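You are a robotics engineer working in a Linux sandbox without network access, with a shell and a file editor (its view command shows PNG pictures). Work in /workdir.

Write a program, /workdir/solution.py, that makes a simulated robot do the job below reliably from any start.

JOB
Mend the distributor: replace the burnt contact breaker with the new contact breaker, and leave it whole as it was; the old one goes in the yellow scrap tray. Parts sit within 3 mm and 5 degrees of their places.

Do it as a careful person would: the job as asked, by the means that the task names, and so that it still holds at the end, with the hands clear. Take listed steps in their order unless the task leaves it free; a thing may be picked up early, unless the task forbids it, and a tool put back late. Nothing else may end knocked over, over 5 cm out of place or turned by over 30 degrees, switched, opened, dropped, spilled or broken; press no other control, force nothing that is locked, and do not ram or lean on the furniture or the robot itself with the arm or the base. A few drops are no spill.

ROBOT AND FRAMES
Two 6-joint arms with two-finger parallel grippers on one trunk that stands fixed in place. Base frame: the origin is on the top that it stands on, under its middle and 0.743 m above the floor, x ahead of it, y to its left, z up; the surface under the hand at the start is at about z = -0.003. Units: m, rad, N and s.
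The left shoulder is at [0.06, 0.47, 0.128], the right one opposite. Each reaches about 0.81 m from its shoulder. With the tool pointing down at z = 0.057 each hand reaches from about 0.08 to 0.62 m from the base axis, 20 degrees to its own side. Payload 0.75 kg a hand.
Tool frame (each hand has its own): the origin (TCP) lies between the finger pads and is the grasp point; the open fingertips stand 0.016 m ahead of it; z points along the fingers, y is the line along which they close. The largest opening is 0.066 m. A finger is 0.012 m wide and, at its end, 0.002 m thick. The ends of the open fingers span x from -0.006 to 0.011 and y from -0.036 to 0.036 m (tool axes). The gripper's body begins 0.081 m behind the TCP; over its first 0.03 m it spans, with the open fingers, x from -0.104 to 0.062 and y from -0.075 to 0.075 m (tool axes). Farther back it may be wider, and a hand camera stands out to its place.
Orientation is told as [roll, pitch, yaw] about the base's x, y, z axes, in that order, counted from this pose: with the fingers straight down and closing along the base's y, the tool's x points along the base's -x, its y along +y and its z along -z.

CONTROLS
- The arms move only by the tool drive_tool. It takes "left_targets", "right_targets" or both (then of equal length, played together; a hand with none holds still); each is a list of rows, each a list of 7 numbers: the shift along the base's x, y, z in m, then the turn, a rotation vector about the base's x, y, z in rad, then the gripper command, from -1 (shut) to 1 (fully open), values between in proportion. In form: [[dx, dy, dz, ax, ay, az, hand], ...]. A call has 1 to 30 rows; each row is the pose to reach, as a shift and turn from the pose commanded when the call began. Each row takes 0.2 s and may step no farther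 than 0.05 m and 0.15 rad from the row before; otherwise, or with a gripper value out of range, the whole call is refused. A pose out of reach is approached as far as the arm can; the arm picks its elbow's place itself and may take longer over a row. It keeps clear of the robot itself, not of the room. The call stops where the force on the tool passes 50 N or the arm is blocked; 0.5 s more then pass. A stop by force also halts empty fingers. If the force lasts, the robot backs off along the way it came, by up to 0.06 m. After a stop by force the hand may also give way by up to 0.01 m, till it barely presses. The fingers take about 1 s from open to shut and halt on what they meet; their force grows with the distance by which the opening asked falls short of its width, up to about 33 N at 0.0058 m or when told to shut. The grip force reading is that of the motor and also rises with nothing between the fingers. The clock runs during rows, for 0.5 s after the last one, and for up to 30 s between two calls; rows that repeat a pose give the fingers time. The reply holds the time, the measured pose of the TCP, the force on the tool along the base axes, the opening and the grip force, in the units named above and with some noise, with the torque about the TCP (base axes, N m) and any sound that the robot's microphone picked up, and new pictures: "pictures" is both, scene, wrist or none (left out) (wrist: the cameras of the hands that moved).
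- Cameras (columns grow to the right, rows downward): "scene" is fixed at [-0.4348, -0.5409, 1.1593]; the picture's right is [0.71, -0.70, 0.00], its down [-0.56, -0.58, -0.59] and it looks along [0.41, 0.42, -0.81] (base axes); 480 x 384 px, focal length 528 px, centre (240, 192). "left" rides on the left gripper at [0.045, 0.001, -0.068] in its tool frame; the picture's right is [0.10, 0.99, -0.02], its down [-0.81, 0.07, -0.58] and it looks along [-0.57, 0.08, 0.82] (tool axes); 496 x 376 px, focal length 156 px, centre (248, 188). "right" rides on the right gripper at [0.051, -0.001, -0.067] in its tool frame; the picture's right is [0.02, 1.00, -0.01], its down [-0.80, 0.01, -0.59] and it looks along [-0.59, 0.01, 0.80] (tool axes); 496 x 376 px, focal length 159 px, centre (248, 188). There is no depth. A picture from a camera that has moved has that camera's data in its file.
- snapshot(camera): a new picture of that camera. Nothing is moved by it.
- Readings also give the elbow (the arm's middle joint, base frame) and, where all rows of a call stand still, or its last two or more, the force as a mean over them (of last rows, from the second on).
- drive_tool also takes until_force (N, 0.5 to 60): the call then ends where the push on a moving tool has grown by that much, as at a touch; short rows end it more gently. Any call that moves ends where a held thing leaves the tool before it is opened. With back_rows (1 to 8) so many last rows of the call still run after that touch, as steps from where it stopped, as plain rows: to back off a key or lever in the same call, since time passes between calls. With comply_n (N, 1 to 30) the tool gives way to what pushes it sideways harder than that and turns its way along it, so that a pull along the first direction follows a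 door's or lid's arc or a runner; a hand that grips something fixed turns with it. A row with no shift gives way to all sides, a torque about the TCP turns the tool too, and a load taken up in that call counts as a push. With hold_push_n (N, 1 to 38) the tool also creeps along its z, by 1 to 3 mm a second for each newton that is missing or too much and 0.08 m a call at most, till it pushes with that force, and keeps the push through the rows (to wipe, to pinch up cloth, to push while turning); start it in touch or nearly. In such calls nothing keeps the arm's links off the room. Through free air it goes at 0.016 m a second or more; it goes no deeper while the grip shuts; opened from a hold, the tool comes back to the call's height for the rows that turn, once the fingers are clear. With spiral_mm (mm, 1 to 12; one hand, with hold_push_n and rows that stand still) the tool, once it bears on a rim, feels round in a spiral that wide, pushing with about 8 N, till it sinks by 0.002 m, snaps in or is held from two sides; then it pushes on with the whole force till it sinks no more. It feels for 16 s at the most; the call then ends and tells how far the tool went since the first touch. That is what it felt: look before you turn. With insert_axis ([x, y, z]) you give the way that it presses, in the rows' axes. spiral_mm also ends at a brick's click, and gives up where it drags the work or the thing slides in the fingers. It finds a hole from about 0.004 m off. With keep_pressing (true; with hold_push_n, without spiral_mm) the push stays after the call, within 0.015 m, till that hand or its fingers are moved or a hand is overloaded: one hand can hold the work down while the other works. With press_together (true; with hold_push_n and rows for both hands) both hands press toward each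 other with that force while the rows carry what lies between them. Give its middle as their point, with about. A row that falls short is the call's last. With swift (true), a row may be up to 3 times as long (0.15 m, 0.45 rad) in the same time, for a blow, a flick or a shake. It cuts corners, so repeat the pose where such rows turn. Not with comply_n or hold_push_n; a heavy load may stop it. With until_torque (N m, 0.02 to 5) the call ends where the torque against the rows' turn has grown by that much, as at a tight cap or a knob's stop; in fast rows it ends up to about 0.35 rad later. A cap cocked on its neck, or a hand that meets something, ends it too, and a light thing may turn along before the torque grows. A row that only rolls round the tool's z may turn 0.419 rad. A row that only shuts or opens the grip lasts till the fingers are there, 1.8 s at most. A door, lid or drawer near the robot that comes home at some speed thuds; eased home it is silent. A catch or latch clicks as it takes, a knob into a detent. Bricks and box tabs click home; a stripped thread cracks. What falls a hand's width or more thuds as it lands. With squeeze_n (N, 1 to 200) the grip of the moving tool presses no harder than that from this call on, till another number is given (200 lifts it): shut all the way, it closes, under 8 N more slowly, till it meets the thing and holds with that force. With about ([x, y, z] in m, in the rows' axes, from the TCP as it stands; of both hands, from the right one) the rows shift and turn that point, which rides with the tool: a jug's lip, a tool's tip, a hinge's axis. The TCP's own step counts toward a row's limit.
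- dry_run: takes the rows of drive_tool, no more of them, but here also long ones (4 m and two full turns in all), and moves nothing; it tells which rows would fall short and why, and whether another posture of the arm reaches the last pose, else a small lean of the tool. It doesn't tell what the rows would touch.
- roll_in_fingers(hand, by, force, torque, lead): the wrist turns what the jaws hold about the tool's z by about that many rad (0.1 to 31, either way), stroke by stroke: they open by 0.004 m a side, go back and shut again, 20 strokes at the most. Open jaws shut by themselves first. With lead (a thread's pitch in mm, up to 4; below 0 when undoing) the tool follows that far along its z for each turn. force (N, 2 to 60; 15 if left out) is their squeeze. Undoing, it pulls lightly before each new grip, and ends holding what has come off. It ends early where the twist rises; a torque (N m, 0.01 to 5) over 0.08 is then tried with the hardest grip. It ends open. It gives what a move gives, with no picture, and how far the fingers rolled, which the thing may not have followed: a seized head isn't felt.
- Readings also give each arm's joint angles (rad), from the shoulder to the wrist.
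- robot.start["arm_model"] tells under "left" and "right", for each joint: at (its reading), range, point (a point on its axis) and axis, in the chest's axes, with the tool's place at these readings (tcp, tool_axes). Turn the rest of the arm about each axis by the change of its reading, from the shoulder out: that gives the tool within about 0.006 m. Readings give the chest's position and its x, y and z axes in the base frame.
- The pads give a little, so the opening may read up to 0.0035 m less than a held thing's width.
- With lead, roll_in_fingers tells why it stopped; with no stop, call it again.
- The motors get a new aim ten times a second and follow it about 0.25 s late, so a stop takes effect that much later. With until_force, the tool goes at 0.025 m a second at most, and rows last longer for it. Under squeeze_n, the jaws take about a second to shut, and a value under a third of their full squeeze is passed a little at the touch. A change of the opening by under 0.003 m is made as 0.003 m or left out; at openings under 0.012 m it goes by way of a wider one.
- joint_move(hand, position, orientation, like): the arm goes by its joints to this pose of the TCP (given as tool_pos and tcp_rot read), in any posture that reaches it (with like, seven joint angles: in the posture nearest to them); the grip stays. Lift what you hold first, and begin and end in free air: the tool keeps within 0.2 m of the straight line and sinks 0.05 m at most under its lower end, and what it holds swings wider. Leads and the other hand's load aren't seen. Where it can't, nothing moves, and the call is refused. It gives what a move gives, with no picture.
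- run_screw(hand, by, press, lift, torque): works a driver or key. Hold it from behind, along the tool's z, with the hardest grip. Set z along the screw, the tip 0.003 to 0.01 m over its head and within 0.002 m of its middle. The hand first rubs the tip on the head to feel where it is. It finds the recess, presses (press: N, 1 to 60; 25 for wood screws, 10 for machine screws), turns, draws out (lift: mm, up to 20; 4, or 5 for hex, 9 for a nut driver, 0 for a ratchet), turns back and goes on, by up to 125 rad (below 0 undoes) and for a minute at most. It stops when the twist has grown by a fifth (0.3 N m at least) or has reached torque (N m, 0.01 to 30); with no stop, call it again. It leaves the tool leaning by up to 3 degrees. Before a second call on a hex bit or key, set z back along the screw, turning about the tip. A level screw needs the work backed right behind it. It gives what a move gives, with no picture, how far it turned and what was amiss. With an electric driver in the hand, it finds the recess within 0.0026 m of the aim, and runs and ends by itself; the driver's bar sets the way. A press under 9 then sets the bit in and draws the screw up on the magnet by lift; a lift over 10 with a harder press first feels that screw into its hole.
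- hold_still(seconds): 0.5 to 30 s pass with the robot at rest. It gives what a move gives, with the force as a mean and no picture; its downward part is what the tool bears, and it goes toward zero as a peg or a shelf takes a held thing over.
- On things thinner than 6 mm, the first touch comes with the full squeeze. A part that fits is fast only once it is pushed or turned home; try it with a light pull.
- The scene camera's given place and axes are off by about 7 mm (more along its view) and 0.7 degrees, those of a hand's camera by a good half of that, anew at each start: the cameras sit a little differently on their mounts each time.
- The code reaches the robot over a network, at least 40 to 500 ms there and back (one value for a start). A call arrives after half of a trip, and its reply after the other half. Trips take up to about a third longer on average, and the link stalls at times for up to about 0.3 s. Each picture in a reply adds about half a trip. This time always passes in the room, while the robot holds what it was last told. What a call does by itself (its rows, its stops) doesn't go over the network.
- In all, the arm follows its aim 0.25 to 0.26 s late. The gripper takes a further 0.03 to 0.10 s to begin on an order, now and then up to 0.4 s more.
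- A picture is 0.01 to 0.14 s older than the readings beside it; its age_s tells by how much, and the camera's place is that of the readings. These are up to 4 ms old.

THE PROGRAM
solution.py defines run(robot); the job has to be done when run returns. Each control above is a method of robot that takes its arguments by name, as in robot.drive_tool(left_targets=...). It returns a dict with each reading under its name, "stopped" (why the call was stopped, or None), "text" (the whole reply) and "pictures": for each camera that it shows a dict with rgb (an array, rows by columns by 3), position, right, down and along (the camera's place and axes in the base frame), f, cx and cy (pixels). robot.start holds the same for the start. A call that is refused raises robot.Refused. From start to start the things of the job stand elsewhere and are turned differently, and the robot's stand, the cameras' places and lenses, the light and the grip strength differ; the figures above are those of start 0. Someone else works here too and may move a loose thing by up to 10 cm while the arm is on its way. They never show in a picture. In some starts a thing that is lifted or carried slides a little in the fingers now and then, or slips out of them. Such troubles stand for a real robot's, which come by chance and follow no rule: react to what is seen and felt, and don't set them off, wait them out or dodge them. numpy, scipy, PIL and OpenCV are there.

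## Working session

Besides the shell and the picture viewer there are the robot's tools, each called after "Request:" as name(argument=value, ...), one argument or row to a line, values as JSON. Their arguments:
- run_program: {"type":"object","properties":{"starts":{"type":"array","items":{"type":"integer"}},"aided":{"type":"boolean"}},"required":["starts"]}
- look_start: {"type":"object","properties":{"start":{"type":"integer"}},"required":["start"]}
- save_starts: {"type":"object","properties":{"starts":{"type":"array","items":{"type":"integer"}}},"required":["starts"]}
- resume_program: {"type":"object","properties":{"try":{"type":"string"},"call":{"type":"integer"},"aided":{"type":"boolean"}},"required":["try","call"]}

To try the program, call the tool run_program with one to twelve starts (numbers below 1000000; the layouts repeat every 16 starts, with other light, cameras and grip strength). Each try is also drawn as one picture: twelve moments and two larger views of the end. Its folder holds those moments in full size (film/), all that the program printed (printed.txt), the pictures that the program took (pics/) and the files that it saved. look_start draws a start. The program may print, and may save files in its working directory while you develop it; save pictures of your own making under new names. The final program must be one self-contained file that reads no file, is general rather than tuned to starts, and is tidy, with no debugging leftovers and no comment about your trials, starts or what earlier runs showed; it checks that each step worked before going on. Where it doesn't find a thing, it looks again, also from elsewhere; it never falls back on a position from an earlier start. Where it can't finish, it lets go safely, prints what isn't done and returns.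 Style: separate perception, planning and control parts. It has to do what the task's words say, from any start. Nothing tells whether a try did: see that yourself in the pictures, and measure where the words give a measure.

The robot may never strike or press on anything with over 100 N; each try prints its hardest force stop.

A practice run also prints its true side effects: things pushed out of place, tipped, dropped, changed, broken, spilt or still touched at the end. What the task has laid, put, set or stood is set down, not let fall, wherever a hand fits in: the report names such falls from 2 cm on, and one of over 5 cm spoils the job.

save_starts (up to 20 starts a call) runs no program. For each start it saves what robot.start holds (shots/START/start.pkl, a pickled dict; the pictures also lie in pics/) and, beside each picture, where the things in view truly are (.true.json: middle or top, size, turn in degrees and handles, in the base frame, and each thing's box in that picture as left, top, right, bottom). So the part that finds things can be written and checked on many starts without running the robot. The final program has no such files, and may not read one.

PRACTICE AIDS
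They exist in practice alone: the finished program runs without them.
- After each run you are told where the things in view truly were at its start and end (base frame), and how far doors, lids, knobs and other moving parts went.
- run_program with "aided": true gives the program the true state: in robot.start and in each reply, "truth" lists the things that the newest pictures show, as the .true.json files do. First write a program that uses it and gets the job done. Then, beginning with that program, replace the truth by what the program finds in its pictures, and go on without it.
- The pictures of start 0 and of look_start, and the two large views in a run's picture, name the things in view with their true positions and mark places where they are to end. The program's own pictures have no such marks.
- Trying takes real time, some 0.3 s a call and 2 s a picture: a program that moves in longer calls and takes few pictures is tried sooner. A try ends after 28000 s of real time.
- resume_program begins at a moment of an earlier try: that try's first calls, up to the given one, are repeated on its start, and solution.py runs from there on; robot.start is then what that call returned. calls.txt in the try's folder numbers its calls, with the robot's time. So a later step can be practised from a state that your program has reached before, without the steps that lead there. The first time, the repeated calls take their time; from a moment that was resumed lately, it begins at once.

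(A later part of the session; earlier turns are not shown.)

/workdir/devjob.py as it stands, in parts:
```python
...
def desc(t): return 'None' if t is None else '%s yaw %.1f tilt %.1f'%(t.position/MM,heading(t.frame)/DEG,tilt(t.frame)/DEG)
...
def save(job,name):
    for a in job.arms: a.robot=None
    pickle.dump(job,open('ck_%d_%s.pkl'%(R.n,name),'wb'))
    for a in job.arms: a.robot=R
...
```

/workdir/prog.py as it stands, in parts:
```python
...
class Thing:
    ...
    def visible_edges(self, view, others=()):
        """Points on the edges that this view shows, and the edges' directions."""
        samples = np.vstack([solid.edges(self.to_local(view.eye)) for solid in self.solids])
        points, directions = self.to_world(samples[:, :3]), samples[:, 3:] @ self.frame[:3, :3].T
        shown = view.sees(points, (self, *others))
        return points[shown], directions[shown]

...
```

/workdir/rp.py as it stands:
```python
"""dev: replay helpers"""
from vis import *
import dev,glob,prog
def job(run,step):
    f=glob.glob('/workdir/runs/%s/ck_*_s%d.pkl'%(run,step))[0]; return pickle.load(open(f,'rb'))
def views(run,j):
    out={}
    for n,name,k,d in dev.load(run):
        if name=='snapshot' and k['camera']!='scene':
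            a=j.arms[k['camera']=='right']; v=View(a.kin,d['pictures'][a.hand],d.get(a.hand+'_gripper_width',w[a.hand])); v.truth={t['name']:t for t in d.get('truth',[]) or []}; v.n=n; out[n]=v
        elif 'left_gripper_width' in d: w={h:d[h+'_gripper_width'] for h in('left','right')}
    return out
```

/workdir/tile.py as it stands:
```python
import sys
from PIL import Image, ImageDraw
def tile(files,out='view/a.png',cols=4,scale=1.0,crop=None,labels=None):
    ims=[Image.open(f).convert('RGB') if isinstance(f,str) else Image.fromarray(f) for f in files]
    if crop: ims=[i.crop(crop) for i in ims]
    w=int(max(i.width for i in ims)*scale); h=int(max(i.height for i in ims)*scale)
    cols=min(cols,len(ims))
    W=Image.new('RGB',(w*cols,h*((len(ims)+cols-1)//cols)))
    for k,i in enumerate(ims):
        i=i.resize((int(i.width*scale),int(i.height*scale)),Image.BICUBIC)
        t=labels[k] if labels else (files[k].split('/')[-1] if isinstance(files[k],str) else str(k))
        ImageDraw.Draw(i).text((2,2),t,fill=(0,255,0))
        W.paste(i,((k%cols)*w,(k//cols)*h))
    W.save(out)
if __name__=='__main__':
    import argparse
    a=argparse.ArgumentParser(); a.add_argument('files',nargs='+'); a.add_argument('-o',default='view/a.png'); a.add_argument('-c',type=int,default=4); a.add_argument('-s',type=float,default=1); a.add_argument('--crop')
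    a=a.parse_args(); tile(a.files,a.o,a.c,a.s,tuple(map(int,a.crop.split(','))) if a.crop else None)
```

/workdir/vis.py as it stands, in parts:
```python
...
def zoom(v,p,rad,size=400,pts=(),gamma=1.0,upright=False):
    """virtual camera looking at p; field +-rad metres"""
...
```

```bash
cd /workdir && cat src/40_find.py; grep -h "  press" runs/040_*/out.txt | cut -c1-260
```

```text
# ======================================================================================
# Perception: finding things
# ======================================================================================

class TopView:
    """The colours of the working area on one level, from sight lines that pass the known things."""

    CELL = 2 * MM

    def __init__(self, views, height, things=()):
        x, y = np.meshgrid(np.arange(-0.08, 0.36, self.CELL), np.arange(-0.45, 0.45, self.CELL), indexing="ij")
        self.points = np.stack([x, y, np.full_like(x, height)], -1)
        scores, tints, count = (np.zeros((*x.shape, depth)) for depth in (len(PAINTS), 3, 1))
        for view in views:
            pixels, sight = view.project(self.points), self.points - view.eye
            covered = ndimage.binary_dilation(view.mask([*things, *view.hand]), iterations=2)
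            shown = ((-sight[..., 2] > 0.4 * np.linalg.norm(sight, axis=-1)) & view.contains(self.points)
                     & (look_up(np.uint8(covered), pixels) == 0))
            if shown.any():
                colours = view.colours(pixels)[shown]
                backdrop = np.median(colours, 0)
                scores[shown] += paint_scores(colours, backdrop)
                tints[shown] += log_colours(colours) - log_colours(backdrop)
                count[shown] += 1
        self.scores, self.tints = (scores - 0.5) / (count + 0.5), tints / np.maximum(count, 1)
        self.certainty = np.minimum(count / 4, 1)

    def _blurred(self, image, width):
        return cv2.GaussianBlur(image, (0, 0), width / self.CELL).reshape(image.shape)

    def _peaks(self, score, spacing, least):
        peaks = (score == ndimage.maximum_filter(score, int(2 * spacing / self.CELL))) & (score > least)
        return list(self.points[peaks][np.argsort(-score[peaks])])

    def spots(self, paint, radius):
        """Middles of the patches of this paint, the clearest first."""
        return self._peaks(self._blurred(self.scores[..., PAINTS.index(paint)], radius / 2), 2 * radius, -0.7)

    def new_spots(self, earlier, radius):
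        """Middles of the patches that an earlier top view does not show, the clearest first."""
        change, certainty = self.tints - earlier.tints, self.certainty
        change -= self._blurred(change * certainty, 2 * radius) / self._blurred(certainty + 1e-6, 2 * radius)
        change -= change.mean(-1, keepdims=True) / 2  # shadows come and go
        score = self._blurred(np.linalg.norm(change * certainty, axis=-1), radius / 3)
        return self._peaks(score, 1.25 * radius, 0.1)

    def largest_patch(self, paint):
        labels, _ = ndimage.label(ndimage.binary_opening(self.scores[..., PAINTS.index(paint)] > 0.4, iterations=2))
        sizes = np.bincount(labels.ravel())[1:]
        return self.points[labels == 1 + sizes.argmax()] if len(sizes) else np.zeros((0, 3))


def turns_of(thing, span, step=15 * DEG, about=None):
    """The thing turned about the vertical, by up to `span` either way."""
    return [thing.turned(UP * angle, thing.position if about is None else about) for angle in angles(step, span)]


def settle(guesses, views, others, shift, rise):
    """Fit a resting thing that is near one of the guesses; also gives its score."""
    matcher = Matcher(guesses[0], views, others)
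    fits = []
    for rough in matcher.best(guesses, level_lattice(2 * MM, shift), 3, with_edges=False):
        turn = 10 * DEG if len(guesses) > 1 else 0
        near, = matcher.best(turns_of(rough, turn, 5 * DEG), level_lattice(0.8 * MM, min(shift, 4 * MM)))
        fits.append(fit_edges(near, views, leeway(2, rise / MM, 0, 0.4 * turn / DEG), others)[0])
    scores = [matcher.score(fit) for fit in fits]
    return fits[np.argmax(scores)], max(scores)


def attitudes(period, step):
    """Orientations all round, for a thing that looks the same after a turn of `period` about its axis."""
    return [rot_z(azimuth) @ rot_y(tip) @ rot_z(spin - azimuth)
            for tip in np.linspace(0, np.pi, 1 + round(np.pi / step))
            for azimuth in np.linspace(0, 2 * np.pi, max(1, round(2 * np.pi * np.sin(tip) / step)), endpoint=False)
            for spin in np.linspace(0, period, max(1, round(period / step)), endpoint=False)]


def fit_tumbled(guess, period, views, others, floor):
    """Fit a thing that lies any way up somewhere near a guess; also gives how much it explains."""
    centre, radius = guess.centroid, guess.ball[1]
    rough, matcher = (TumbleMatcher(guess, views, others, floor, blur) for blur in (radius / 25, 0))
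    centred = pose(-apply(inverse(guess.frame), centre))

    def all_round(middle, step):
        return [guess.at(pose(middle, axes) @ centred) for axes in attitudes(period, step)]

    def refined(thing):
        near, = rough.best([thing], lattice(radius / 20, *radius / 7 * np.eye(3)))
        return fit_edges(near, views, leeway(3, 3, 10, 10), others, (3, 2.5, 2, 1.5, 1, 1))[0]

    wide, narrow = lattice(radius / 6, *np.diag([30, 30, 24]) * MM), lattice(radius / 10, *radius / 5.1 * np.eye(3))
    middle = np.median([blob.centroid for blob in rough.best(all_round(centre, 90 * DEG), wide, 3)], 0)
    starts = rough.best(all_round(middle, 22.5 * DEG), narrow, 16) + rough.best(turns_of(guess, period / 2), narrow, 2)
    best = max(map(refined, starts), key=matcher.score)
    for _ in range(4):
        turns = [angle * DEG * axis for axis in best.frame[:3, :3].T for angle in (-12, 12, 180)]
        best, last = max([best, *(refined(best.turned(turn)) for turn in turns)], key=matcher.score), best
        if matcher.score(best) < matcher.score(last) + 0.01:
            break
    return best, matcher.score(best)


def fit_in_hand(thing, view, others, is_round):
    """Fit a held thing, which may have slid and turned between the pads; also gives its score."""
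    axes, pads = view.tool[:3, :3], apply(view.tool, PAD_POINT)
    shifts = lattice(0.8 * MM, 8 * MM * axes[:, 0], 8 * MM * axes[:, 2])
    spins = angles(5 * DEG, 0 if is_round else 10 * DEG)
    matcher = Matcher(thing, [view], others, paint_weight=0.25)

    def fitted(start, swing):
        spread = np.r_[np.array([0.7, 0.4, 0.5]) * MM, np.array([swing, swing, 0 if is_round else 2]) * DEG, 0]
        return fit_edges(start, [view], spread, others, axes=axes)[0]

    def merit(fit):
        return matcher.score(fit) - 0.02 * fit.offset_from(thing) / MM

    best = fitted(thing, 0.3)
    for _ in range(6):
        swings = angles(5 * DEG, 5 * DEG if matcher.score(best) > 1.15 else 30 * DEG)
        turns = [swing * axes[:, 1] + spin * thing.frame[:3, 2] for swing in swings for spin in spins]
        starts = matcher.best([best.turned(turn, pads) for turn in turns], shifts, 3)
        rival = max((fitted(start, 1.0) for start in starts), key=merit)
        if merit(rival) < merit(best) + 0.05:
            break
        best = rival
    return best, matcher.score(best)


def clearness(camera, thing, others):
    """How large and how completely a camera sees a thing."""
    shown, _ = thing.visible_surface(camera, [*others, *camera.hand], 14)
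    return len(shown) ** 2 / np.sum((thing.centre - camera.eye) ** 2)


def clearest_views(views, thing, others, count):
    worth = np.array([clearness(view, thing, others) for view in views])
    return [views[index] for index in np.argsort(-worth)[:count] if worth[index] > 0]


def find_seated_cap(views):
    """The cap on the distributor, with its x axis pointing away from the vacuum can."""
    for spot in TopView(views, 1.5 * BODY_HEIGHT * MM).spots("red", 0.03)[:3]:
        guesses = [Thing(CAP, pose([*spot[:2], BODY_HEIGHT * scale * MM], rot_z(turn * DEG)), scale)
                   for scale in np.arange(0.96, 1.21, 0.04) for turn in range(0, 90, 15)]
        middling = guesses[len(guesses) // 2]
        matcher = Matcher(middling, clearest_views(views, middling, (), 6), paint_weight=0.5)
        fits = []
        for rough in matcher.best(guesses, lattice(3 * MM, *15 * MM * np.eye(3)), 3):
            near, = matcher.best(turns_of(rough, 8 * DEG, 4 * DEG), lattice(MM, *2 * MM * np.eye(3)))
            fits.append(fit_edges(near, views, leeway(4, 4, 0, 5, 0.03), reaches=(3, 2, 2, 1.5, 1, 1, 1))[0])
        cap = max(fits, key=matcher.score)
        if matcher.score(cap) > 1.2:
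            return max((cap.turned(UP * quarter * np.pi / 2, cap.position) for quarter in range(4)),
                       key=lambda turned: stand_score(turned, views))
    raise StepFailed("the distributor is not in sight")


def stand_score(cap, views):
    """How well the views show the distributor's foot and vacuum can where this cap has them."""
    plate, pedestal, can = stand_under(cap)
    return sum(Matcher(thing, clearest_views(views, thing, others, 5), others).score(thing)
               for thing, others in ((plate, [cap, pedestal, can]), (can, [cap, pedestal])))


def find_mast(views, others):
    """Where the robot's own mast stands as the calibrated arms see it."""
    foot = Thing(MAST_FOOT, pose())
    near = clearest_views(views, foot, others, 10)
    foot, = Matcher(foot, near, others).best([foot], lattice(1.5 * MM, *np.diag([12, 12, 4]) * MM))
    return fit_edges(foot, near, leeway(3, 2, 0, 0), others)[0].frame


def find_leaflet(cloud, floor):
    """A wedge behind the board on which most of the cloud's points lie."""
    within_reach = np.hypot(cloud[:, 0] - 0.2, cloud[:, 1]) < 0.45
    points = cloud[within_reach & (cloud[:, 2] > floor + 0.02) & (cloud[:, 2] < 0.4)]
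    if len(points) < 30:
        raise StepFailed("the leaflet's stand is not in sight")
    a, b, c = points[np.random.default_rng(0).integers(len(points), size=(3, 300))]
    normals = unit(np.cross(b - a, c - a) + 1e-9)
    in_plane = np.abs(normals @ points.T - np.sum(normals * a, 1)[:, None]) < 4 * MM
    board = points[in_plane[in_plane.sum(1).argmax()]]
    normal = np.linalg.svd(board - board.mean(0), full_matrices=False)[2][2]
    normal *= np.sign(normal[0])
    frame = pose([*board.mean(0)[:2], floor], rot_z(np.arctan2(normal[1], normal[0])))
    local = apply(inverse(frame), board) / MM
    top, slope = local[:, 2].max() + 20, -normal[2] / np.hypot(*normal[:2])
    foot, ridge = slope * (np.array([0, top]) - local[:, 2].mean())
    profile = [(foot, 0), (ridge, top), (ridge + 60, top), (ridge + 60, 0)]
    ends = local[:, 1].min() - 35, local[:, 1].max() + 35
    return Thing([Loft("light", *([(x, end, z) for x, z in profile] for end in ends))], frame)


def find_tray(views, floor, things):
    """The yellow tray, or None."""
    patch = TopView(views, floor + TRAY_HEIGHT * MM, things).largest_patch("yellow")
    if len(patch) * TopView.CELL ** 2 < 0.06 ** 2:
        return None
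    middle, sides, angle = cv2.minAreaRect(np.float32(patch[:, :2] / MM))
    rough = Thing(tray(*sides), pose([*np.multiply(middle, MM), floor], rot_z(angle * DEG)))
    near = clearest_views(views, rough, things, 6)
    return fit_edges(rough, near, leeway(3, 0, 0, 3, 0.03), things, (3, 2, 1.5, 1))[0]


#501    press r clicked False 0.0/8/7 0.0/6/1 -0.1/7/5 -0.2/15/8 -0.2/8/8 side [0.42 0.10]
#583    press l clicked False -0.2/2/2 side [ 0.00 -0.10]
#675    press l clicked False -0.1/14/6 -0.1/18/1 -0.1/18/7 -1.2/19/2 -3.4/18/3 -5.0/20/1 -5.5/24/0 -5.5/23/2 -5.5/26/1 -5.5/29/3 -5.5/31/0 -5.5/32/3 -5.5/5/2 side [ 0.33 -0.32]
#717    press l clicked True 0.0/14/2 0.0/14/2 -0.0/17/4 -0.0/22/1 -0.0/22/7 -0.1/28/2 -0.8/25/7 -0.9/-1/4 side [0.08 0.20]
#800    press l clicked True -0.0/1/2 side [-0.00  0.10]
#521    press l clicked False -0.0/2/5 side [-0.10 -0.00]
#612    press l clicked False -0.0/-1/7 side [-0.10  0.31]
#692    press l clicked True -0.0/12/1 -0.0/15/2 -0.1/16/4 -0.1/23/1 -0.2/25/1 -0.2/24/1 -0.8/26/2 -0.7/6/1 side [-0.20  0.60]
#797    press l clicked True -0.0/16/3 -0.1/14/7 -0.1/22/3 -0.2/25/2 -0.2/24/3 -0.3/25/4 -1.3/28/4 -1.1/9/9 side [-0.31  0.78]
#494    press l clicked False -0.0/3/5 0.0/4/3 0.0/6/2 0.0/13/4 -0.0/2/2 side [0.00 0.10]
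#583    press l clicked False -0.1/4/1 side [-0.00  0.00]
#757    press l clicked False 0.0/10/3 -0.1/13/6 -1.4/15/5 -1.9/12/2 -5.7/11/1 -6.3/16/4 -6.3/16/5 -6.3/18/4 -6.3/19/5 -6.3/25/1 -6.3/26/2 -6.3/27/4 -6.4/29/8 -6.4/31/8 -6.4/38/1 -6.1/5/4 side [-0.10  0.62]
#798    press l clicked True 0.0/8/3 0.0/10/4 -0.1/8/2 -0.3/12/1 -1.2/17/6 -1.1/4/8 side [0.40 0.00]
#893    press l clicked True -0.0/6/2 -0.0/7/1 -0.1/14/5 -0.1/12/1 -0.1/15/2 -1.5/14/1 -3.6/20/4 -3.6/19/2 -3.7/20/2 -3.7/24/0 -3.7/26/1 -4.5/24/7 -4.5/6/8 side [0.00 0.52]
#819    press l clicked False 0.0/7/1 side [0.00 0.00]
#910    press l clicked False -0.3/15/2 -0.3/1/4 side [-0.00 -0.20]
#1003    press l clicked False -0.1/18/0 -0.1/17/3 -0.1/20/2 -1.0/21/2 -3.5/19/1 -5.7/21/1 -6.4/24/1 -6.4/26/1 -6.4/26/1 -6.4/32/2 -6.4/33/0 -6.3/5/4 side [-0.10 -0.21]
#1044    press l clicked True 0.0/14/1 0.0/14/4 -0.1/18/2 -0.1/18/4 -0.9/24/2 -1.0/-0/2 side [-0.08  1.20]
#1122    press l clicked True -0.8/14/4 -0.8/2/1 side [0.13 0.80]
```

```bash
cd /workdir && cat src/15_shapes.py
```

```text
# ======================================================================================
# Shapes of the parts and of the fingers, in millimetres
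# ======================================================================================

EDGE_SPACING = 1.0
FAR = 45 * MM
SKIN = 0.15  # rays may graze a solid this deeply without being hidden by it


def line_samples(a, b):
    """Points along a straight edge, with its direction."""
    length = np.linalg.norm(b - a)
    samples = np.empty((int(length / EDGE_SPACING), 6))
    samples[:, :3] = a + np.outer((np.arange(len(samples)) + 0.5) / max(len(samples), 1), b - a)
    samples[:, 3:] = (b - a) / max(length, 1e-9)
    return samples


class Round:
    """An upright cylinder or cone, perhaps with a bore, or with a mouth in its underside."""

    def __init__(self, paint, radius, low, high, at=(0, 0), top_radius=None, bore=0, mouth=0, covered=False):
        self.paint, self.low, self.high, self.bore, self.mouth = paint, low, high, bore, mouth or bore
        self.at = np.array(at, float)
        self.radii = radius, top_radius or radius
        self.flare = (self.radii[1] - radius) / (high - low)
        upper = [] if covered else [(self.radii[1], high), (bore, high)]
        lower = [(radius, low), (self.mouth, low)] if high - low > 1 else []
        self.samples = np.vstack([self.rim(*rim) for rim in upper + lower])

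    def rim(self, radius, height):
        angle = np.linspace(0, 2 * np.pi, int(2 * np.pi * radius / EDGE_SPACING), endpoint=False)
        c, s = np.cos(angle), np.sin(angle)
        return np.c_[self.at + radius * np.c_[c, s], np.full(len(c), height), -s, c, 0 * c]

    def edges(self, eye):
        found = [self.samples]
        towards = eye[:2] - self.at
        cosine = (self.radii[0] + self.flare * (eye[2] - self.low)) / max(np.hypot(*towards), 1e-6)
        for side in (-1, 1) if abs(cosine) < 1 else ():
            angle = np.arctan2(towards[1], towards[0]) + side * np.arccos(cosine)
            out = np.array([np.cos(angle), np.sin(angle)])
            found.append(line_samples(np.append(self.at + self.radii[0] * out, self.low),
                                      np.append(self.at + self.radii[1] * out, self.high)))
        return np.vstack(found)

    def _crossings(self, eye, rays, radius):
        start = eye[:2] - self.at
        a, b = np.sum(rays[:, :2] ** 2, 1) + 1e-12, rays[:, :2] @ start
        half = np.sqrt(np.maximum(b * b - a * (start @ start - radius ** 2), 0))
        return (-b - half) / a, (half - b) / a

    def entry(self, eye, rays):
        """Multiple of each ray at which it enters the solid; infinite where it misses."""
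        near, far = self._crossings(eye, rays, min(self.radii) - SKIN)
        ends = (np.array([[self.low + SKIN], [self.high - SKIN]]) - eye[2]) / (rays[:, 2] + 1e-12)
        enter, leave = np.maximum(near, ends.min(0)), np.minimum(far, ends.max(0))
        if self.bore:
            near, far = self._crossings(eye, rays, self.bore + SKIN)
            enter = np.where((near < enter) & (enter < far), far, enter)
        return np.where((enter < leave) & (leave > 0), enter, np.inf)

    def distance(self, points):
        radius = np.hypot(*(points[:, :2] - self.at).T)
        out = (radius - np.interp(points[:, 2], (self.low, self.high), self.radii)) / np.hypot(1, self.flare)
        out = np.maximum(out, self.bore - radius) if self.bore else out
        over = np.maximum(points[:, 2] - self.high, self.low - points[:, 2])
        return np.where((out > 0) & (over > 0), np.hypot(out, over), np.maximum(out, over))


class Loft:
    """A convex solid between two outlines with matching corners."""

    def __init__(self, paint, first, second):
        self.paint = paint
        first, second = np.array(first, float), np.array(second, float)
        self.planes = np.unique(ConvexHull(np.vstack([first, second])).equations.round(6), axis=0)
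        pairs = [*zip(first, np.roll(first, 1, 0)), *zip(second, np.roll(second, 1, 0)), *zip(first, second)]
        self.samples = np.vstack([line_samples(a, b) for a, b in pairs])

    def edges(self, eye):
        return self.samples

    def entry(self, eye, rays):
        slope = rays @ self.planes[:, :3].T + 1e-12
        reach = -(self.planes[:, :3] @ eye + self.planes[:, 3] + SKIN) / slope
        enter = np.where(slope < 0, reach, -np.inf).max(1)
        leave = np.where(slope > 0, reach, np.inf).min(1)
        return np.where((enter < leave) & (leave > 0), enter, np.inf)

    def distance(self, points):
        return (self.planes[:, :3] @ points.T + self.planes[:, 3:]).max(0)


def block(paint, x, y, z):
    corners = [(x[0], y[0]), (x[1], y[0]), (x[1], y[1]), (x[0], y[1])]
    return Loft(paint, *([(*corner, level) for corner in corners] for level in z))


class Thing:
    """Solids at a pose, with a size factor."""

    def __init__(self, solids, frame, scale=1.0):
        self.solids, self.frame, self.scale = solids, frame, scale

    @property
    def position(self):
        return self.frame[:3, 3]

    def at(self, frame):
        return Thing(self.solids, frame, self.scale)

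    def to_world(self, points):
        return apply(self.frame, np.asarray(points, float) * self.scale * MM)

    def to_local(self, points):
        return apply(inverse(self.frame), points) / (self.scale * MM)

    def entries(self, eye, points):
        """For each solid, the share of the way from the eye to each point at which it is met."""
        eye = self.to_local(eye)
        rays = self.to_local(points) - eye
        return np.array([solid.entry(eye, rays) for solid in self.solids])

    def gap(self, points):
        """Distance to the nearest of the points, or FAR if it is more than that."""
        local = self.to_local(points)
        local = local[np.all((local > self.bounds[0] - FAR / MM) & (local < self.bounds[1] + FAR / MM), 1)]
        if len(local) == 0:
            return FAR
        return min(FAR, *(solid.distance(local).min() * self.scale * MM for solid in self.solids))

    def outline(self):
        """Points along all edges, some millimetres apart."""
        return self.to_world(np.vstack([solid.samples[::3, :3] for solid in self.solids]))

    def bounds(self):
        """Lowest and highest coordinates, in the thing's own axes and units."""
        local = self.to_local(self.outline)
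        return np.array([local.min(0), local.max(0)])

    def ball(self):
        """Centre and radius of a sphere round the thing."""
        centre = self.to_world(self.bounds.mean(0))
        return centre, np.linalg.norm(self.outline - centre, axis=1).max()

    @property
    def centre(self):
        return self.ball[0]

    @property
    def centroid(self):
        grid = np.array(list(itertools.product(*np.linspace(*self.bounds, 16).T)))
        return self.to_world(grid[np.min([solid.distance(grid) for solid in self.solids], 0) < 0].mean(0))

    @property
    def lowest(self):
        return self.outline[:, 2].min()

    def offset_from(self, other):
        """How far any of its points lies from that of the same thing at another pose."""
        return np.linalg.norm(self.outline - other.outline, axis=1).max()

    def turned(self, turn, about=None):
        """The thing turned by a rotation vector about a point, by default its centre."""
        about = self.centre if about is None else about
        return self.at(pose(about, rotation(turn)) @ shifted(self.frame, -about))

    def visible_edges(self, view, others=()):
        """Points on the edges that this view shows, and the edges' directions."""
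        samples = np.vstack([solid.edges(self.to_local(view.eye)) for solid in self.solids])
        points, directions = self.to_world(samples[:, :3]), samples[:, 3:] @ self.frame[:3, :3].T
        shown = view.sees(points, (self, *others))
        return points[shown], directions[shown]

    def visible_surface(self, view, others=(), across=30):
        """Points spread evenly over what this view shows of the thing, and their paints."""
        centre, radius = self.ball
        along = unit(centre - view.eye)
        right = unit(np.cross(view.camera[:3, 1], along))
        steps = np.linspace(-1.1, 1.1, across) * radius
        aims = (centre + steps[:, None, None] * right + steps[:, None] * np.cross(along, right)).reshape(-1, 3)
        entries = self.entries(view.eye, aims)
        hit = np.isfinite(entries.min(0))
        points = view.eye + (aims[hit] - view.eye) * entries.min(0)[hit, None]
        paints = np.array([PAINTS.index(solid.paint) for solid in self.solids])[entries.argmin(0)[hit]]
        shown = view.sees(points, others)
        return points[shown], paints[shown]


def breaker(lever, frame, eye):
    """Two tubes and the web between them, with the spring on one side and the heel on the other."""
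    return [Round(lever, 5.4, 0, 16.1, (-8, 0), bore=3.1), Round(frame, 4.4, 0, 15.6, (7.6, 0), bore=2, covered=True),
            Round(eye, 4.4, 15.6, 16.1, (7.6, 0), bore=2), block(frame, (-3.5, 4.5), (-4.2, 3.8), (0, 15.3)),
            block(lever, (-6, 6.6), (-5.8, -4.6), (3, 12.8)), block(lever, (-3, 0.4), (3, 5.8), (4.3, 11.5))]


PAINTS = ["red", "yellow", "black", "light", "steel"]
TOWERS = [((0, 0), 77.4)] + [((13.7 * a, 13.7 * b), 70.0) for a in (-1, 1) for b in (-1, 1)]
CAP = ([Round("red", 35.8, 0, 31.5, mouth=33.3), Round("red", 27.1, 31.5, 54.8)]
       + [Round("red", 5.9, 54.8, top - 0.8, at) for at, top in TOWERS]
       + [Round("yellow", 3.7, top - 0.8, top, at) for at, top in TOWERS])
ROTOR = [Round("black", 10.8, 0, 17.9, covered=True), Round("black", 10.8, 17.9, 18.8, top_radius=10),
         block("black", (8, 18.1), (-4.4, 4.4), (10.4, 18.8)), block("yellow", (-2.7, 21.5), (-2.7, 2.7), (18.8, 19.7))]
SHIELD = [Round("light", 27.5, 0, 20.4, bore=25.3, covered=True), Round("light", 27.5, 20.4, 21.3, bore=8.7)]
BREAKER = breaker("red", "steel", "light")
BURNT = breaker("black", "black", "black")
BODY = [Round("light", 35.8, -6.2, -0.2), Round("light", 32.5, -0.2, 2.8), Round("light", 31.4, 6.6, 7, bore=28.6),
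        Round("yellow", 28.6, 3.0, 3.4), Round("light", 7.3, 3.4, 28.2), Round("light", 5.5, 28.2, 39.1),
        Round("light", 5.5, 39.1, 40.5, top_radius=4.5)]
BODY_HEIGHT = 87.4  # from the bench up to the cap's seat
PEDESTAL = [Round("light", 34, -20, -6.2), block("red", (-23, 23), (-23, 23), (-82, -20))]
FOOT_PLATE = [block("red", (-53, 53), (-42, 42), (-BODY_HEIGHT, -80))]
VACUUM_CAN = [Round("light", 6, 30, 48), Round("light", 6, 47, 53, top_radius=20.5), Round("light", 20.5, 53, 58),
              Round("light", 20.5, 58, 69, top_radius=4), Round("light", 2.5, 69, 81)]
TRAY_HEIGHT, TRAY_FLOOR, TRAY_WALL = 25, 4, 5


def stand_under(cap):
    """Foot plate, pedestal and vacuum can of the distributor on which this cap sits."""
    can = cap.frame @ pose(-23 * cap.scale * MM * UP, rot_y(-np.pi / 2))
    return [Thing(solids, frame, cap.scale)
            for solids, frame in ((FOOT_PLATE, cap.frame), (PEDESTAL, cap.frame), (VACUUM_CAN, can))]


def tray(length, width):
    x, y, z = np.array([-length, length]) / 2, np.array([-width, width]) / 2, (0, TRAY_HEIGHT)
    return ([block("yellow", x, y, (-1, 0))]
            + [block("yellow", (end, end - np.sign(end) * TRAY_WALL), y, z) for end in x]
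            + [block("yellow", x, (end, end - np.sign(end) * TRAY_WALL), z) for end in y])


MAST_FOOT = [Round("light", 50, 0, 45)]
ARM_FOOT = [block("black", (-100, 165), (-107, 107), (-20, 15)), block("black", (-100, 20), (-95, 95), (15, 90)),
            Round("black", 106, 15, 90, (60, 0)), Round("black", 55, 90, 165, (60, 0))]


def robot_mounts(base):
    """The mast between the arms, and the arms' feet."""
    socket = [Round("black", 55, -12, 0), *MAST_FOOT, Round("black", 44, 45, 57), Round("black", 34, 57, 94)]
    pole = [Round("light", 19, low, low + 25) for low in range(0, 300, 25)]
    return [Thing(socket, base), Thing(pole, base @ pose(0.09 * UP, rot_y(-18 * DEG))),
            *(Thing(ARM_FOOT, base @ pose([0, y, 0])) for y in (-0.47, 0.47))]


FULL_OPENING = 0.066
FINGER_SEEN = [[(8.3, 15, 1.0), (-1.4, 15, 1.0), (-11.5, -56, 14), (25.3, -43, 11.5)],  # x, z, thickness
               [(25.3, -43, 11.5), (-11.5, -56, 14), (-11, -75, 30), (27, -75, 30), (34, -54, 24), (33, -49, 18)]]
FINGER_HULL = [[(9, 15.5, 2), (-3, 15.5, 2), (-24, -52, 25), (31, -52, 25)],
               [(31, -52, 25), (-24, -52, 25), (-24, -77, 25), (31, -77, 25)]]


def finger(outline, side, opening):
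    inner = opening / MM / 2
    return Loft("black", [(x, side * inner, z) for x, z, _ in outline],
                [(x, side * (inner + thickness), z) for x, z, thickness in outline])


@functools.lru_cache
def fingers(opening):
    """The fingers as they look, in the tool's axes."""
    return Thing([finger(outline, side, opening) for outline in FINGER_SEEN for side in (-1, 1)], pose())


@functools.lru_cache
def jaws(opening):
    """The room that the fingers take, in the tool's axes."""
    return Thing([finger(outline, side, opening) for outline in FINGER_HULL for side in (-1, 1)], pose())


PALM = [block("black", (-21, 21), (-75, 75), (-97, -77)), block("black", (-28, 28), (-28, 28), (-130, -97)),
        block("black", (-111, -28), (-24, 24), (-133, -97)), block("black", (36, 62), (-12, 12), (-90, -66)),
        Round("black", 40, -235, -130)]
FOREARM = [Round("black", 30, low, low + 30) for low in range(0, 300, 60)]
PAD_POINT = np.array([3.4, 0, 9]) * MM  # where the pads hold a thing, in the tool's axes
FINGERTIP = 15.5 * MM


@functools.lru_cache
def guarded_hand(opening):
    """The padded hand that the robot keeps off its own body, in the tool's axes."""
    outline = [(12, 10, 8), (-7, 10, 8), (-30, -52, 34), (33, -52, 34)]
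    rail = block("black", (-23, 23), (-84, 84), (-100, -73))
    return Thing([finger(outline, -1, opening), finger(outline, 1, opening), rail, *PALM[1:]], pose())
```

View /workdir/runs/040_start230/film.png

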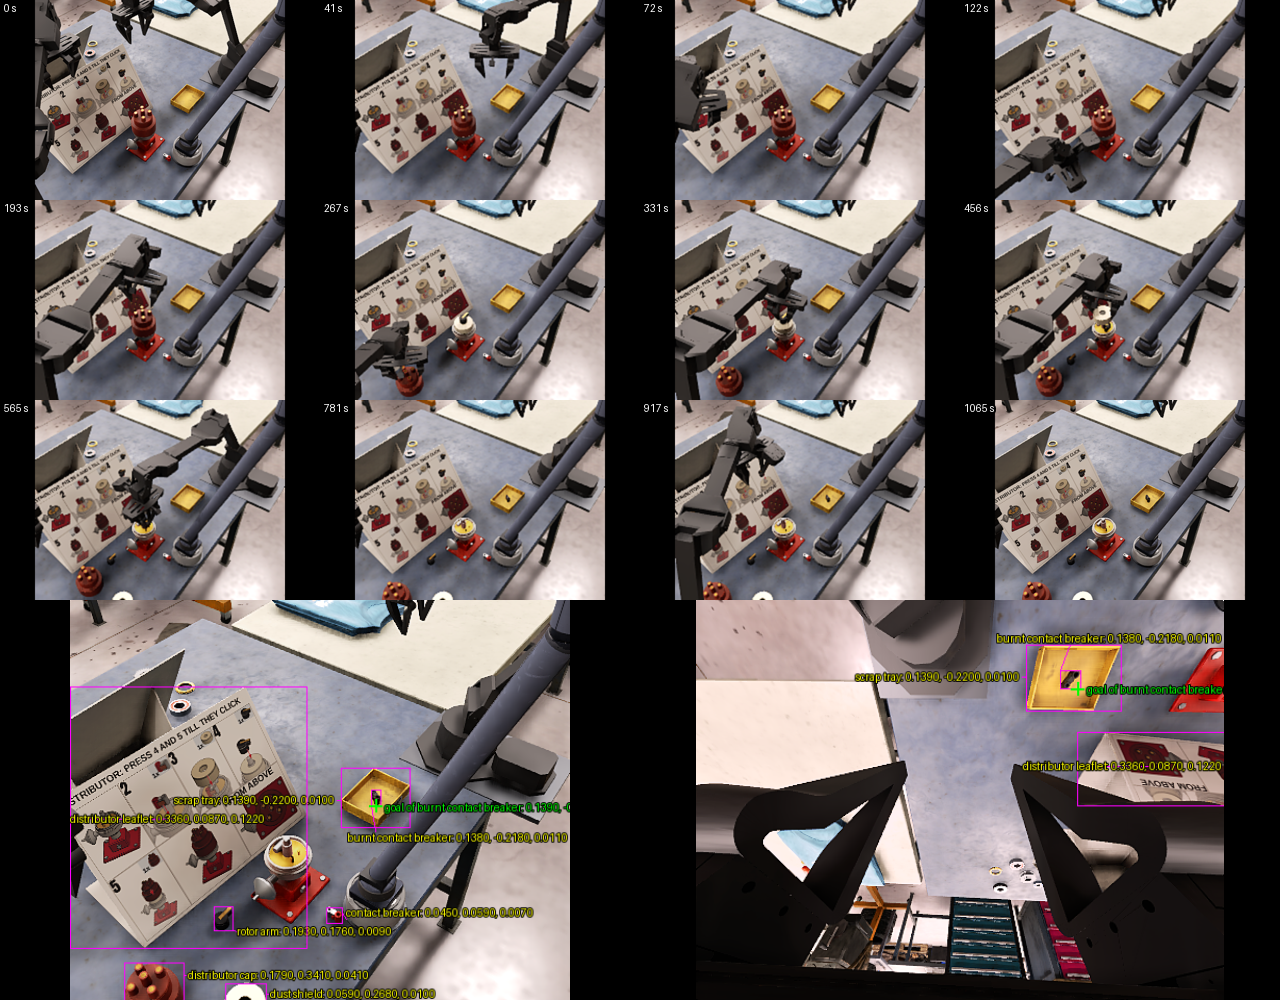

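```bash
cd /workdir && cat vis.py rp.py | head -70; ls runs/040_start230 | head -20
```

```text
from prog import *
import pickle
View.size=np.array([496,376]); View.load=None
from tile import tile
np.set_printoptions(precision=2,suppress=True,floatmode='fixed',linewidth=200)
def circle(r,z,c=(0,0),n=60,a0=0,a1=2*np.pi):
    a=np.linspace(a0,a1,n); return np.c_[c[0]+r*np.cos(a),c[1]+r*np.sin(a),np.full(n,z)]
def zoom(v,p,rad,size=400,pts=(),gamma=1.0,upright=False):
    """virtual camera looking at p; field +-rad metres"""
    p=np.array(p,float); z=unit(p-v.eye); x=unit(np.cross(z,UP)) if upright else unit(np.cross(v.camera[:3,1],z)); y=np.cross(z,x); D=np.linalg.norm(p-v.eye)
    g=(np.arange(size)-(size-1)/2)/(size/2)*rad
    W=p+g[None,:,None]*x+g[:,None,None]*y; uv=v.project(W).astype(np.float32)
    im=cv2.remap(v.rgb,uv[...,0],uv[...,1],cv2.INTER_CUBIC)
    if gamma!=1: im=(255*(im/255)**gamma).astype(np.uint8)
    cols=[(0,255,0),(0,255,255),(255,0,255),(255,255,0)]
    for k,P in enumerate(pts):
        if len(P)==0: continue
        d=np.atleast_2d(P)-v.eye; s=D/(d@z)
        for a,b in zip((d@x)*s,(d@y)*s):
            cv2.circle(im,(int(16*(a/rad*size/2+(size-1)/2)),int(16*(b/rad*size/2+(size-1)/2))),8,cols[k%4],-1,cv2.LINE_AA,4)
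    return im
def fit_dims(build,dims,free,items,reaches=(2,1.5,1,1,1,1),sig=1.5):
    """items: list of dict(frame,scale,views,others,spread); fits shared dims and poses"""
    import prog
    dims=dict(dims); d0=dict(dims); nf=len(free)
    for reach in reaches:
        n=nf+7*len(items); H=np.zeros((n,n)); g=np.zeros(n); F=E=0
        H[:nf,:nf]=np.eye(nf)/sig**2; g[:nf]=[(d0[k]-dims[k])/sig**2 for k in free]
        S=build(**dims); SD=[build(**{**dims,k:dims[k]+1e-6}) for k in free]
        for i,it in enumerate(items):
            th=Thing(S,it['frame'],it['scale']); idx=np.r_[np.arange(nf),nf+7*i+np.arange(7)]
            H[idx[nf:],idx[nf:]]+=np.maximum(it['spread'],1e-7)**-2.
            for v in it['views']:
                eye=th.to_local(v.eye); sm=np.vstack([s.edges(eye) for s in S]); P=th.to_world(sm[:,:3]); D=sm[:,3:]@th.frame[:3,:3].T
                ok=v.contains(P)
                for o in (th,*it.get('others',()),*(v.hand if it.get('fing',1) else [])): ok&=o.entries(v.eye,P).min(0)>1
                if not ok.any(): continue
                px,nr,ln=edge_normals(v,P[ok],D[ok]); off,tr=nearest_edges(v,px,nr,reach); bs=edge_sensitivity(v,P[ok],nr); lv=P[ok]-th.position
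                cols=[]
                for s2 in SD:
                    m=np.vstack([s.edges(eye) for s in s2])
                    cols.append(np.sum((th.to_world(m[:,:3])-P)[ok]*bs,1)/1e-6 if len(m)==len(sm) else np.zeros(ok.sum()))
                J=np.c_[np.array(cols).T.reshape(ok.sum(),nf),bs,np.cross(lv,bs),np.sum(lv*bs,1)]; W=J.T*tr*ln/reach**2
                H[np.ix_(idx,idx)]+=W@J; g[idx]+=W@off; F+=tr@ln; E+=ln.sum()
        st=np.linalg.solve(H,g)
        for j,k in enumerate(free): dims[k]+=float(st[j])
        for i,it in enumerate(items):
            s=st[nf+7*i:nf+7*i+7]; it['frame']=displaced(it['frame'],s); it['scale']*=np.exp(s[6])
    print('found %.2f'%(F/E),{k:round(float(dims[k]),2) for k in dims})
    return dims
def over(v,things,p,rad,size=400,gamma=.8,upright=True,fing=True):
    return zoom(v,p,rad,size,[t.visible_edges(v,[o for o in things if o is not t]+(v.hand if fing else []))[0] for t in things],gamma,upright)
def desc(t): return '%s yaw %.1f tilt %.1f s %.3f'%(t.position/MM,heading(t.frame)/DEG,tilt(t.frame)/DEG,t.scale)
def surveys():
    import glob
    for f in sorted(glob.glob('/workdir/runs/01[345]_start*/s0.pkl'),key=lambda f:int(f.split('start')[1].split('/')[0])):
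        arms,k=pickle.load(open(f,'rb')); yield int(f.split('start')[1].split('/')[0]),arms,k
def ld(f):
    arms,k=pickle.load(open('runs/'+f+'.pkl','rb'))
    for b in k.values():
        if isinstance(b,list):
            for v in b:
                if isinstance(v,View): v.locate()
    return k
Kinematics.barred=[]
def wrap(angle, period=2 * np.pi): return (angle + period / 2) % period - period / 2
"""dev: replay helpers"""
from vis import *
import dev,glob,prog
def job(run,step):
calls.txt
ck_136_s2.pkl
ck_206_s3.pkl
ck_274_s4.pkl
ck_362_s5.pkl
ck_511_s99.pkl
ck_64_s1.pkl
film
film.png
log.pk
out.txt
pics
printed.txt
solution.py
```

```bash
cd /workdir && cat rp.py; cat > t80.py <<'E'
from rp import *
j=job('040_start230',5)
V=views('040_start230',j)
print(type(V), [n for n in V if 360<n<500][:80] if isinstance(V,dict) else len(V))
E
python t80.py
```

```text
"""dev: replay helpers"""
from vis import *
import dev,glob,prog
def job(run,step):
    f=glob.glob('/workdir/runs/%s/ck_*_s%d.pkl'%(run,step))[0]; return pickle.load(open(f,'rb'))
def views(run,j):
    out={}
    for n,name,k,d in dev.load(run):
        if name=='snapshot' and k['camera']!='scene':
            a=j.arms[k['camera']=='right']; v=View(a.kin,d['pictures'][a.hand],d.get(a.hand+'_gripper_width',w[a.hand])); v.truth={t['name']:t for t in d.get('truth',[]) or []}; v.n=n; out[n]=v
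        elif 'left_gripper_width' in d: w={h:d[h+'_gripper_width'] for h in('left','right')}
    return out
<class 'dict'> [362, 365, 367, 369, 371, 373, 375, 377, 379, 381, 383, 385, 387, 389, 392, 394, 396, 398, 400, 402, 404, 406, 408, 410, 412, 414, 417, 420, 423, 427, 429, 432, 435, 437, 439, 441, 443, 445, 447, 449, 451, 453, 455, 457, 460, 462, 464, 466, 468, 470, 472, 474, 476, 478, 480, 482, 484, 486, 488, 490, 492, 494, 496, 498]
```

```bash
cd /workdir && cat > t80.py <<'E'
from rp import *
j=job('040_start230',5)
V=views('040_start230',j)
b=j.bench
foot=b.mounts[3]
print(desc(foot))
ims=[]
for n in (365,417,420,423,492,494,496,498):
    v=V[n]
    ims.append(zoom(v,[0.15,0.38,0.01],0.12,480,[foot.visible_edges(v,[])[0]],0.7,False))
import PIL.Image as I
I.fromarray(np.vstack([np.hstack(ims[:4]),np.hstack(ims[4:])])).save('view/a.png')
E
python t80.py
```

```text
[  3.16 470.98  -1.19] yaw 0.0 tilt 0.0 s 1.000
```

View /workdir/view/a.png

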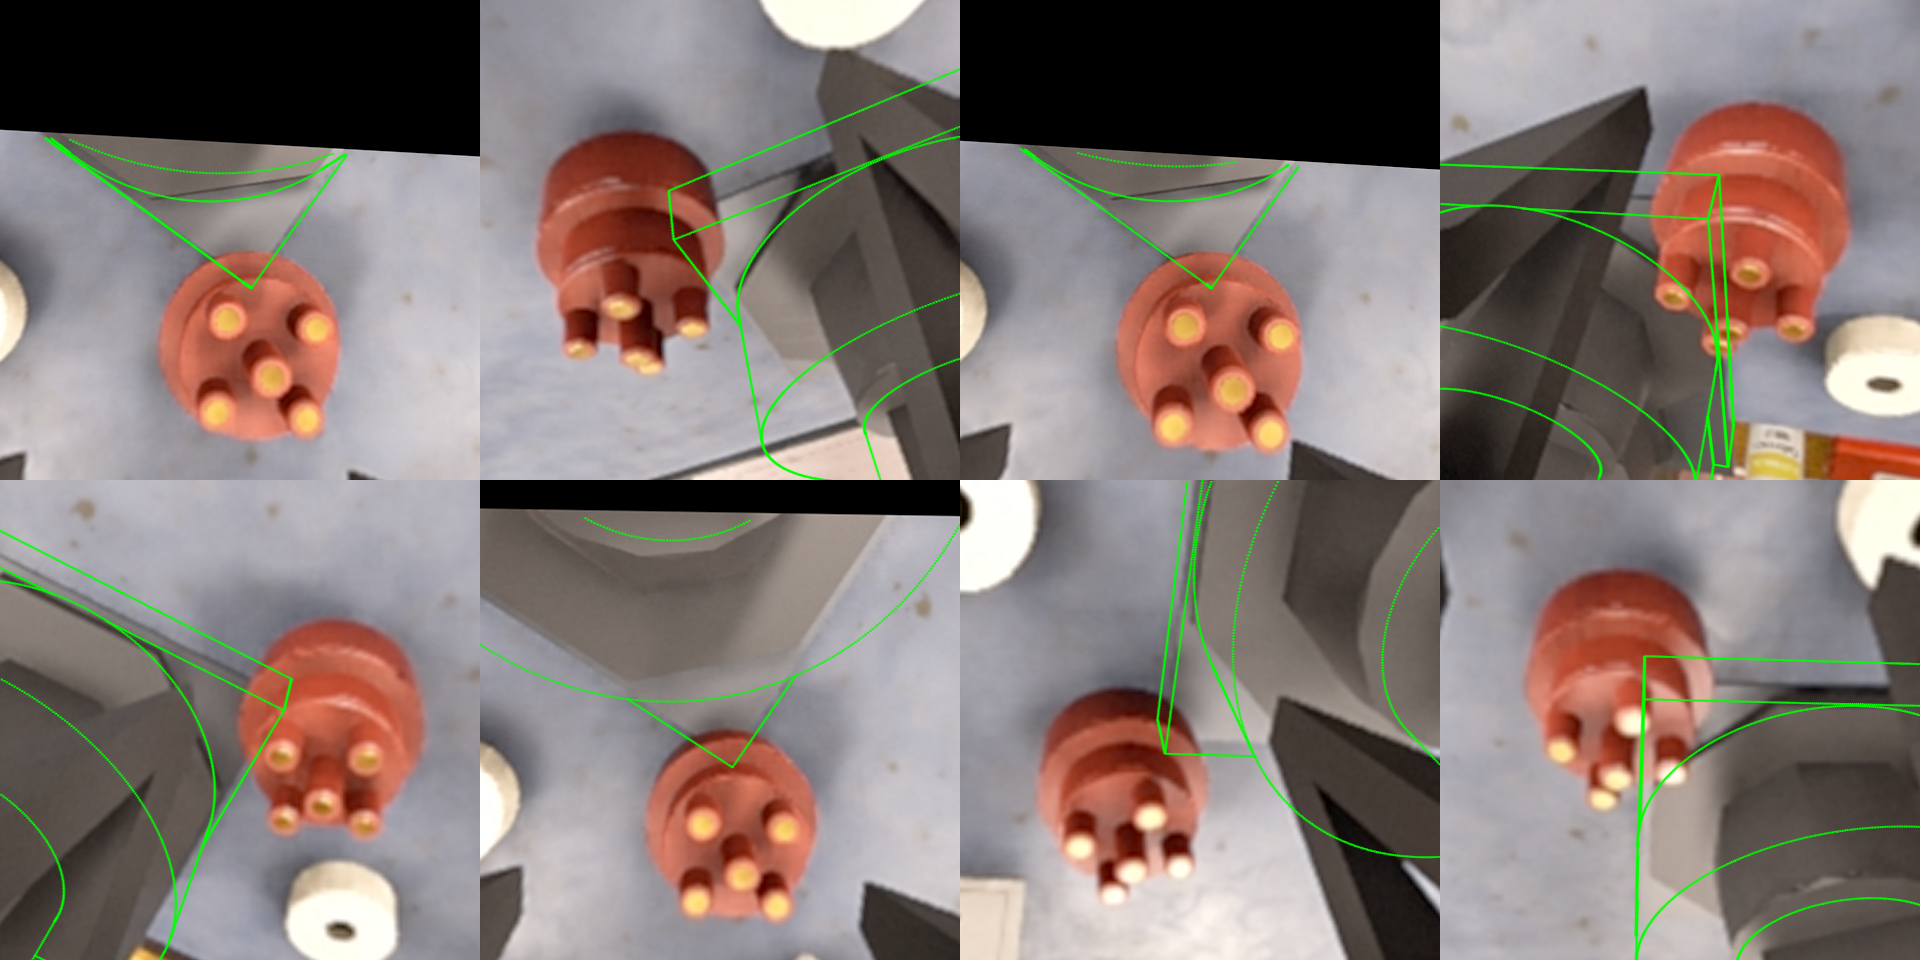

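```bash
cd /workdir; ./lg 040_start229 215 290 | cut -c1-280; echo; ./lg 040_start204 395 440 | cut -c1-280
```

```text
#221 ===== 3 take off the dust shield t=375
#221   choose_grip dust shield L w 55 [139.56   9.00 129.10] yaw -86 lean 0 cpu 0.2
#230    grip 66.0 -> 65.6 {}
#239   measure dust shield True [139.68  12.39 104.67] yaw -86.3 tilt 0.2 TRUE [135.00  11.00 103.00] yaw -86.0 tilt 0
#239   choose_grip dust shield L w 55 [140.00   9.01 129.74] yaw -86 lean 0 cpu 0.2
#260    creep l -> False dir [ 0.01 -0.02 -1.00] miss [ 0.24 -0.50 13.01] [-0.94 -0.03 -0.11] 16.3/2 13.8/1 13.1/8 13.0/10
#261 !!!! dust shield: the fingers did not get round it; trying again
#261   choose_grip dust shield L w 55 [141.67   9.57 129.73] yaw -56 lean 0 cpu 0.2
#273   measure dust shield True [139.19  12.10 104.84] yaw -86.3 tilt 0.2 TRUE [134.00  11.00 103.00] yaw -87.0 tilt 0
#273   choose_grip dust shield L w 55 [141.17   9.28 129.90] yaw -56 lean 0 cpu 0.2

#400    grip 0.0 -> 8.4 {'squeeze_n': 200}
#410   in hand: moved [ 0.82 -1.23 -1.28] [ 1.08 -0.44 -2.40] score 1.78 [147.08  16.95  10.89] yaw -68.8 tilt 0.2 TRUE [143.00  18.00  10.00] yaw -70.0 tilt 1 w 8.4
#413   in hand: moved [-0.18 -0.07  0.29] [-0.04 -0.01  0.49] score 1.85 [108.83 -46.20  11.55] yaw -60.8 tilt 0.4 TRUE [104.00 -44.00  11.00] yaw -62.0 tilt 0 w 8.4
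#419    creep l -> False dir [ 0.05  0.02 -1.00] miss [ 0.49 -1.04 13.08] [-0.12 -0.09 -0.08] 26.9/2 18.5/2 16.1/2 13.3/2 13.4/6 13.1/13
#421    grip 18.6 -> 18.2 {}
#430   choose_grip new breaker R w 25.4 [112.60 -42.80  11.51] yaw 40 lean 0 cpu 0.6
#432    creep l -> False dir [0.02 0.68 0.74] miss [ -1.22  -4.15 -15.65] [ 1.10  0.11 -0.25] 7.2/-3 14.4/12
#432 !!!! new breaker: the hand met something on its way; trying again
#432   choose_grip new breaker R w 25.4 [112.60 -42.80  11.51] yaw 40 lean 0 cpu 0.6
```

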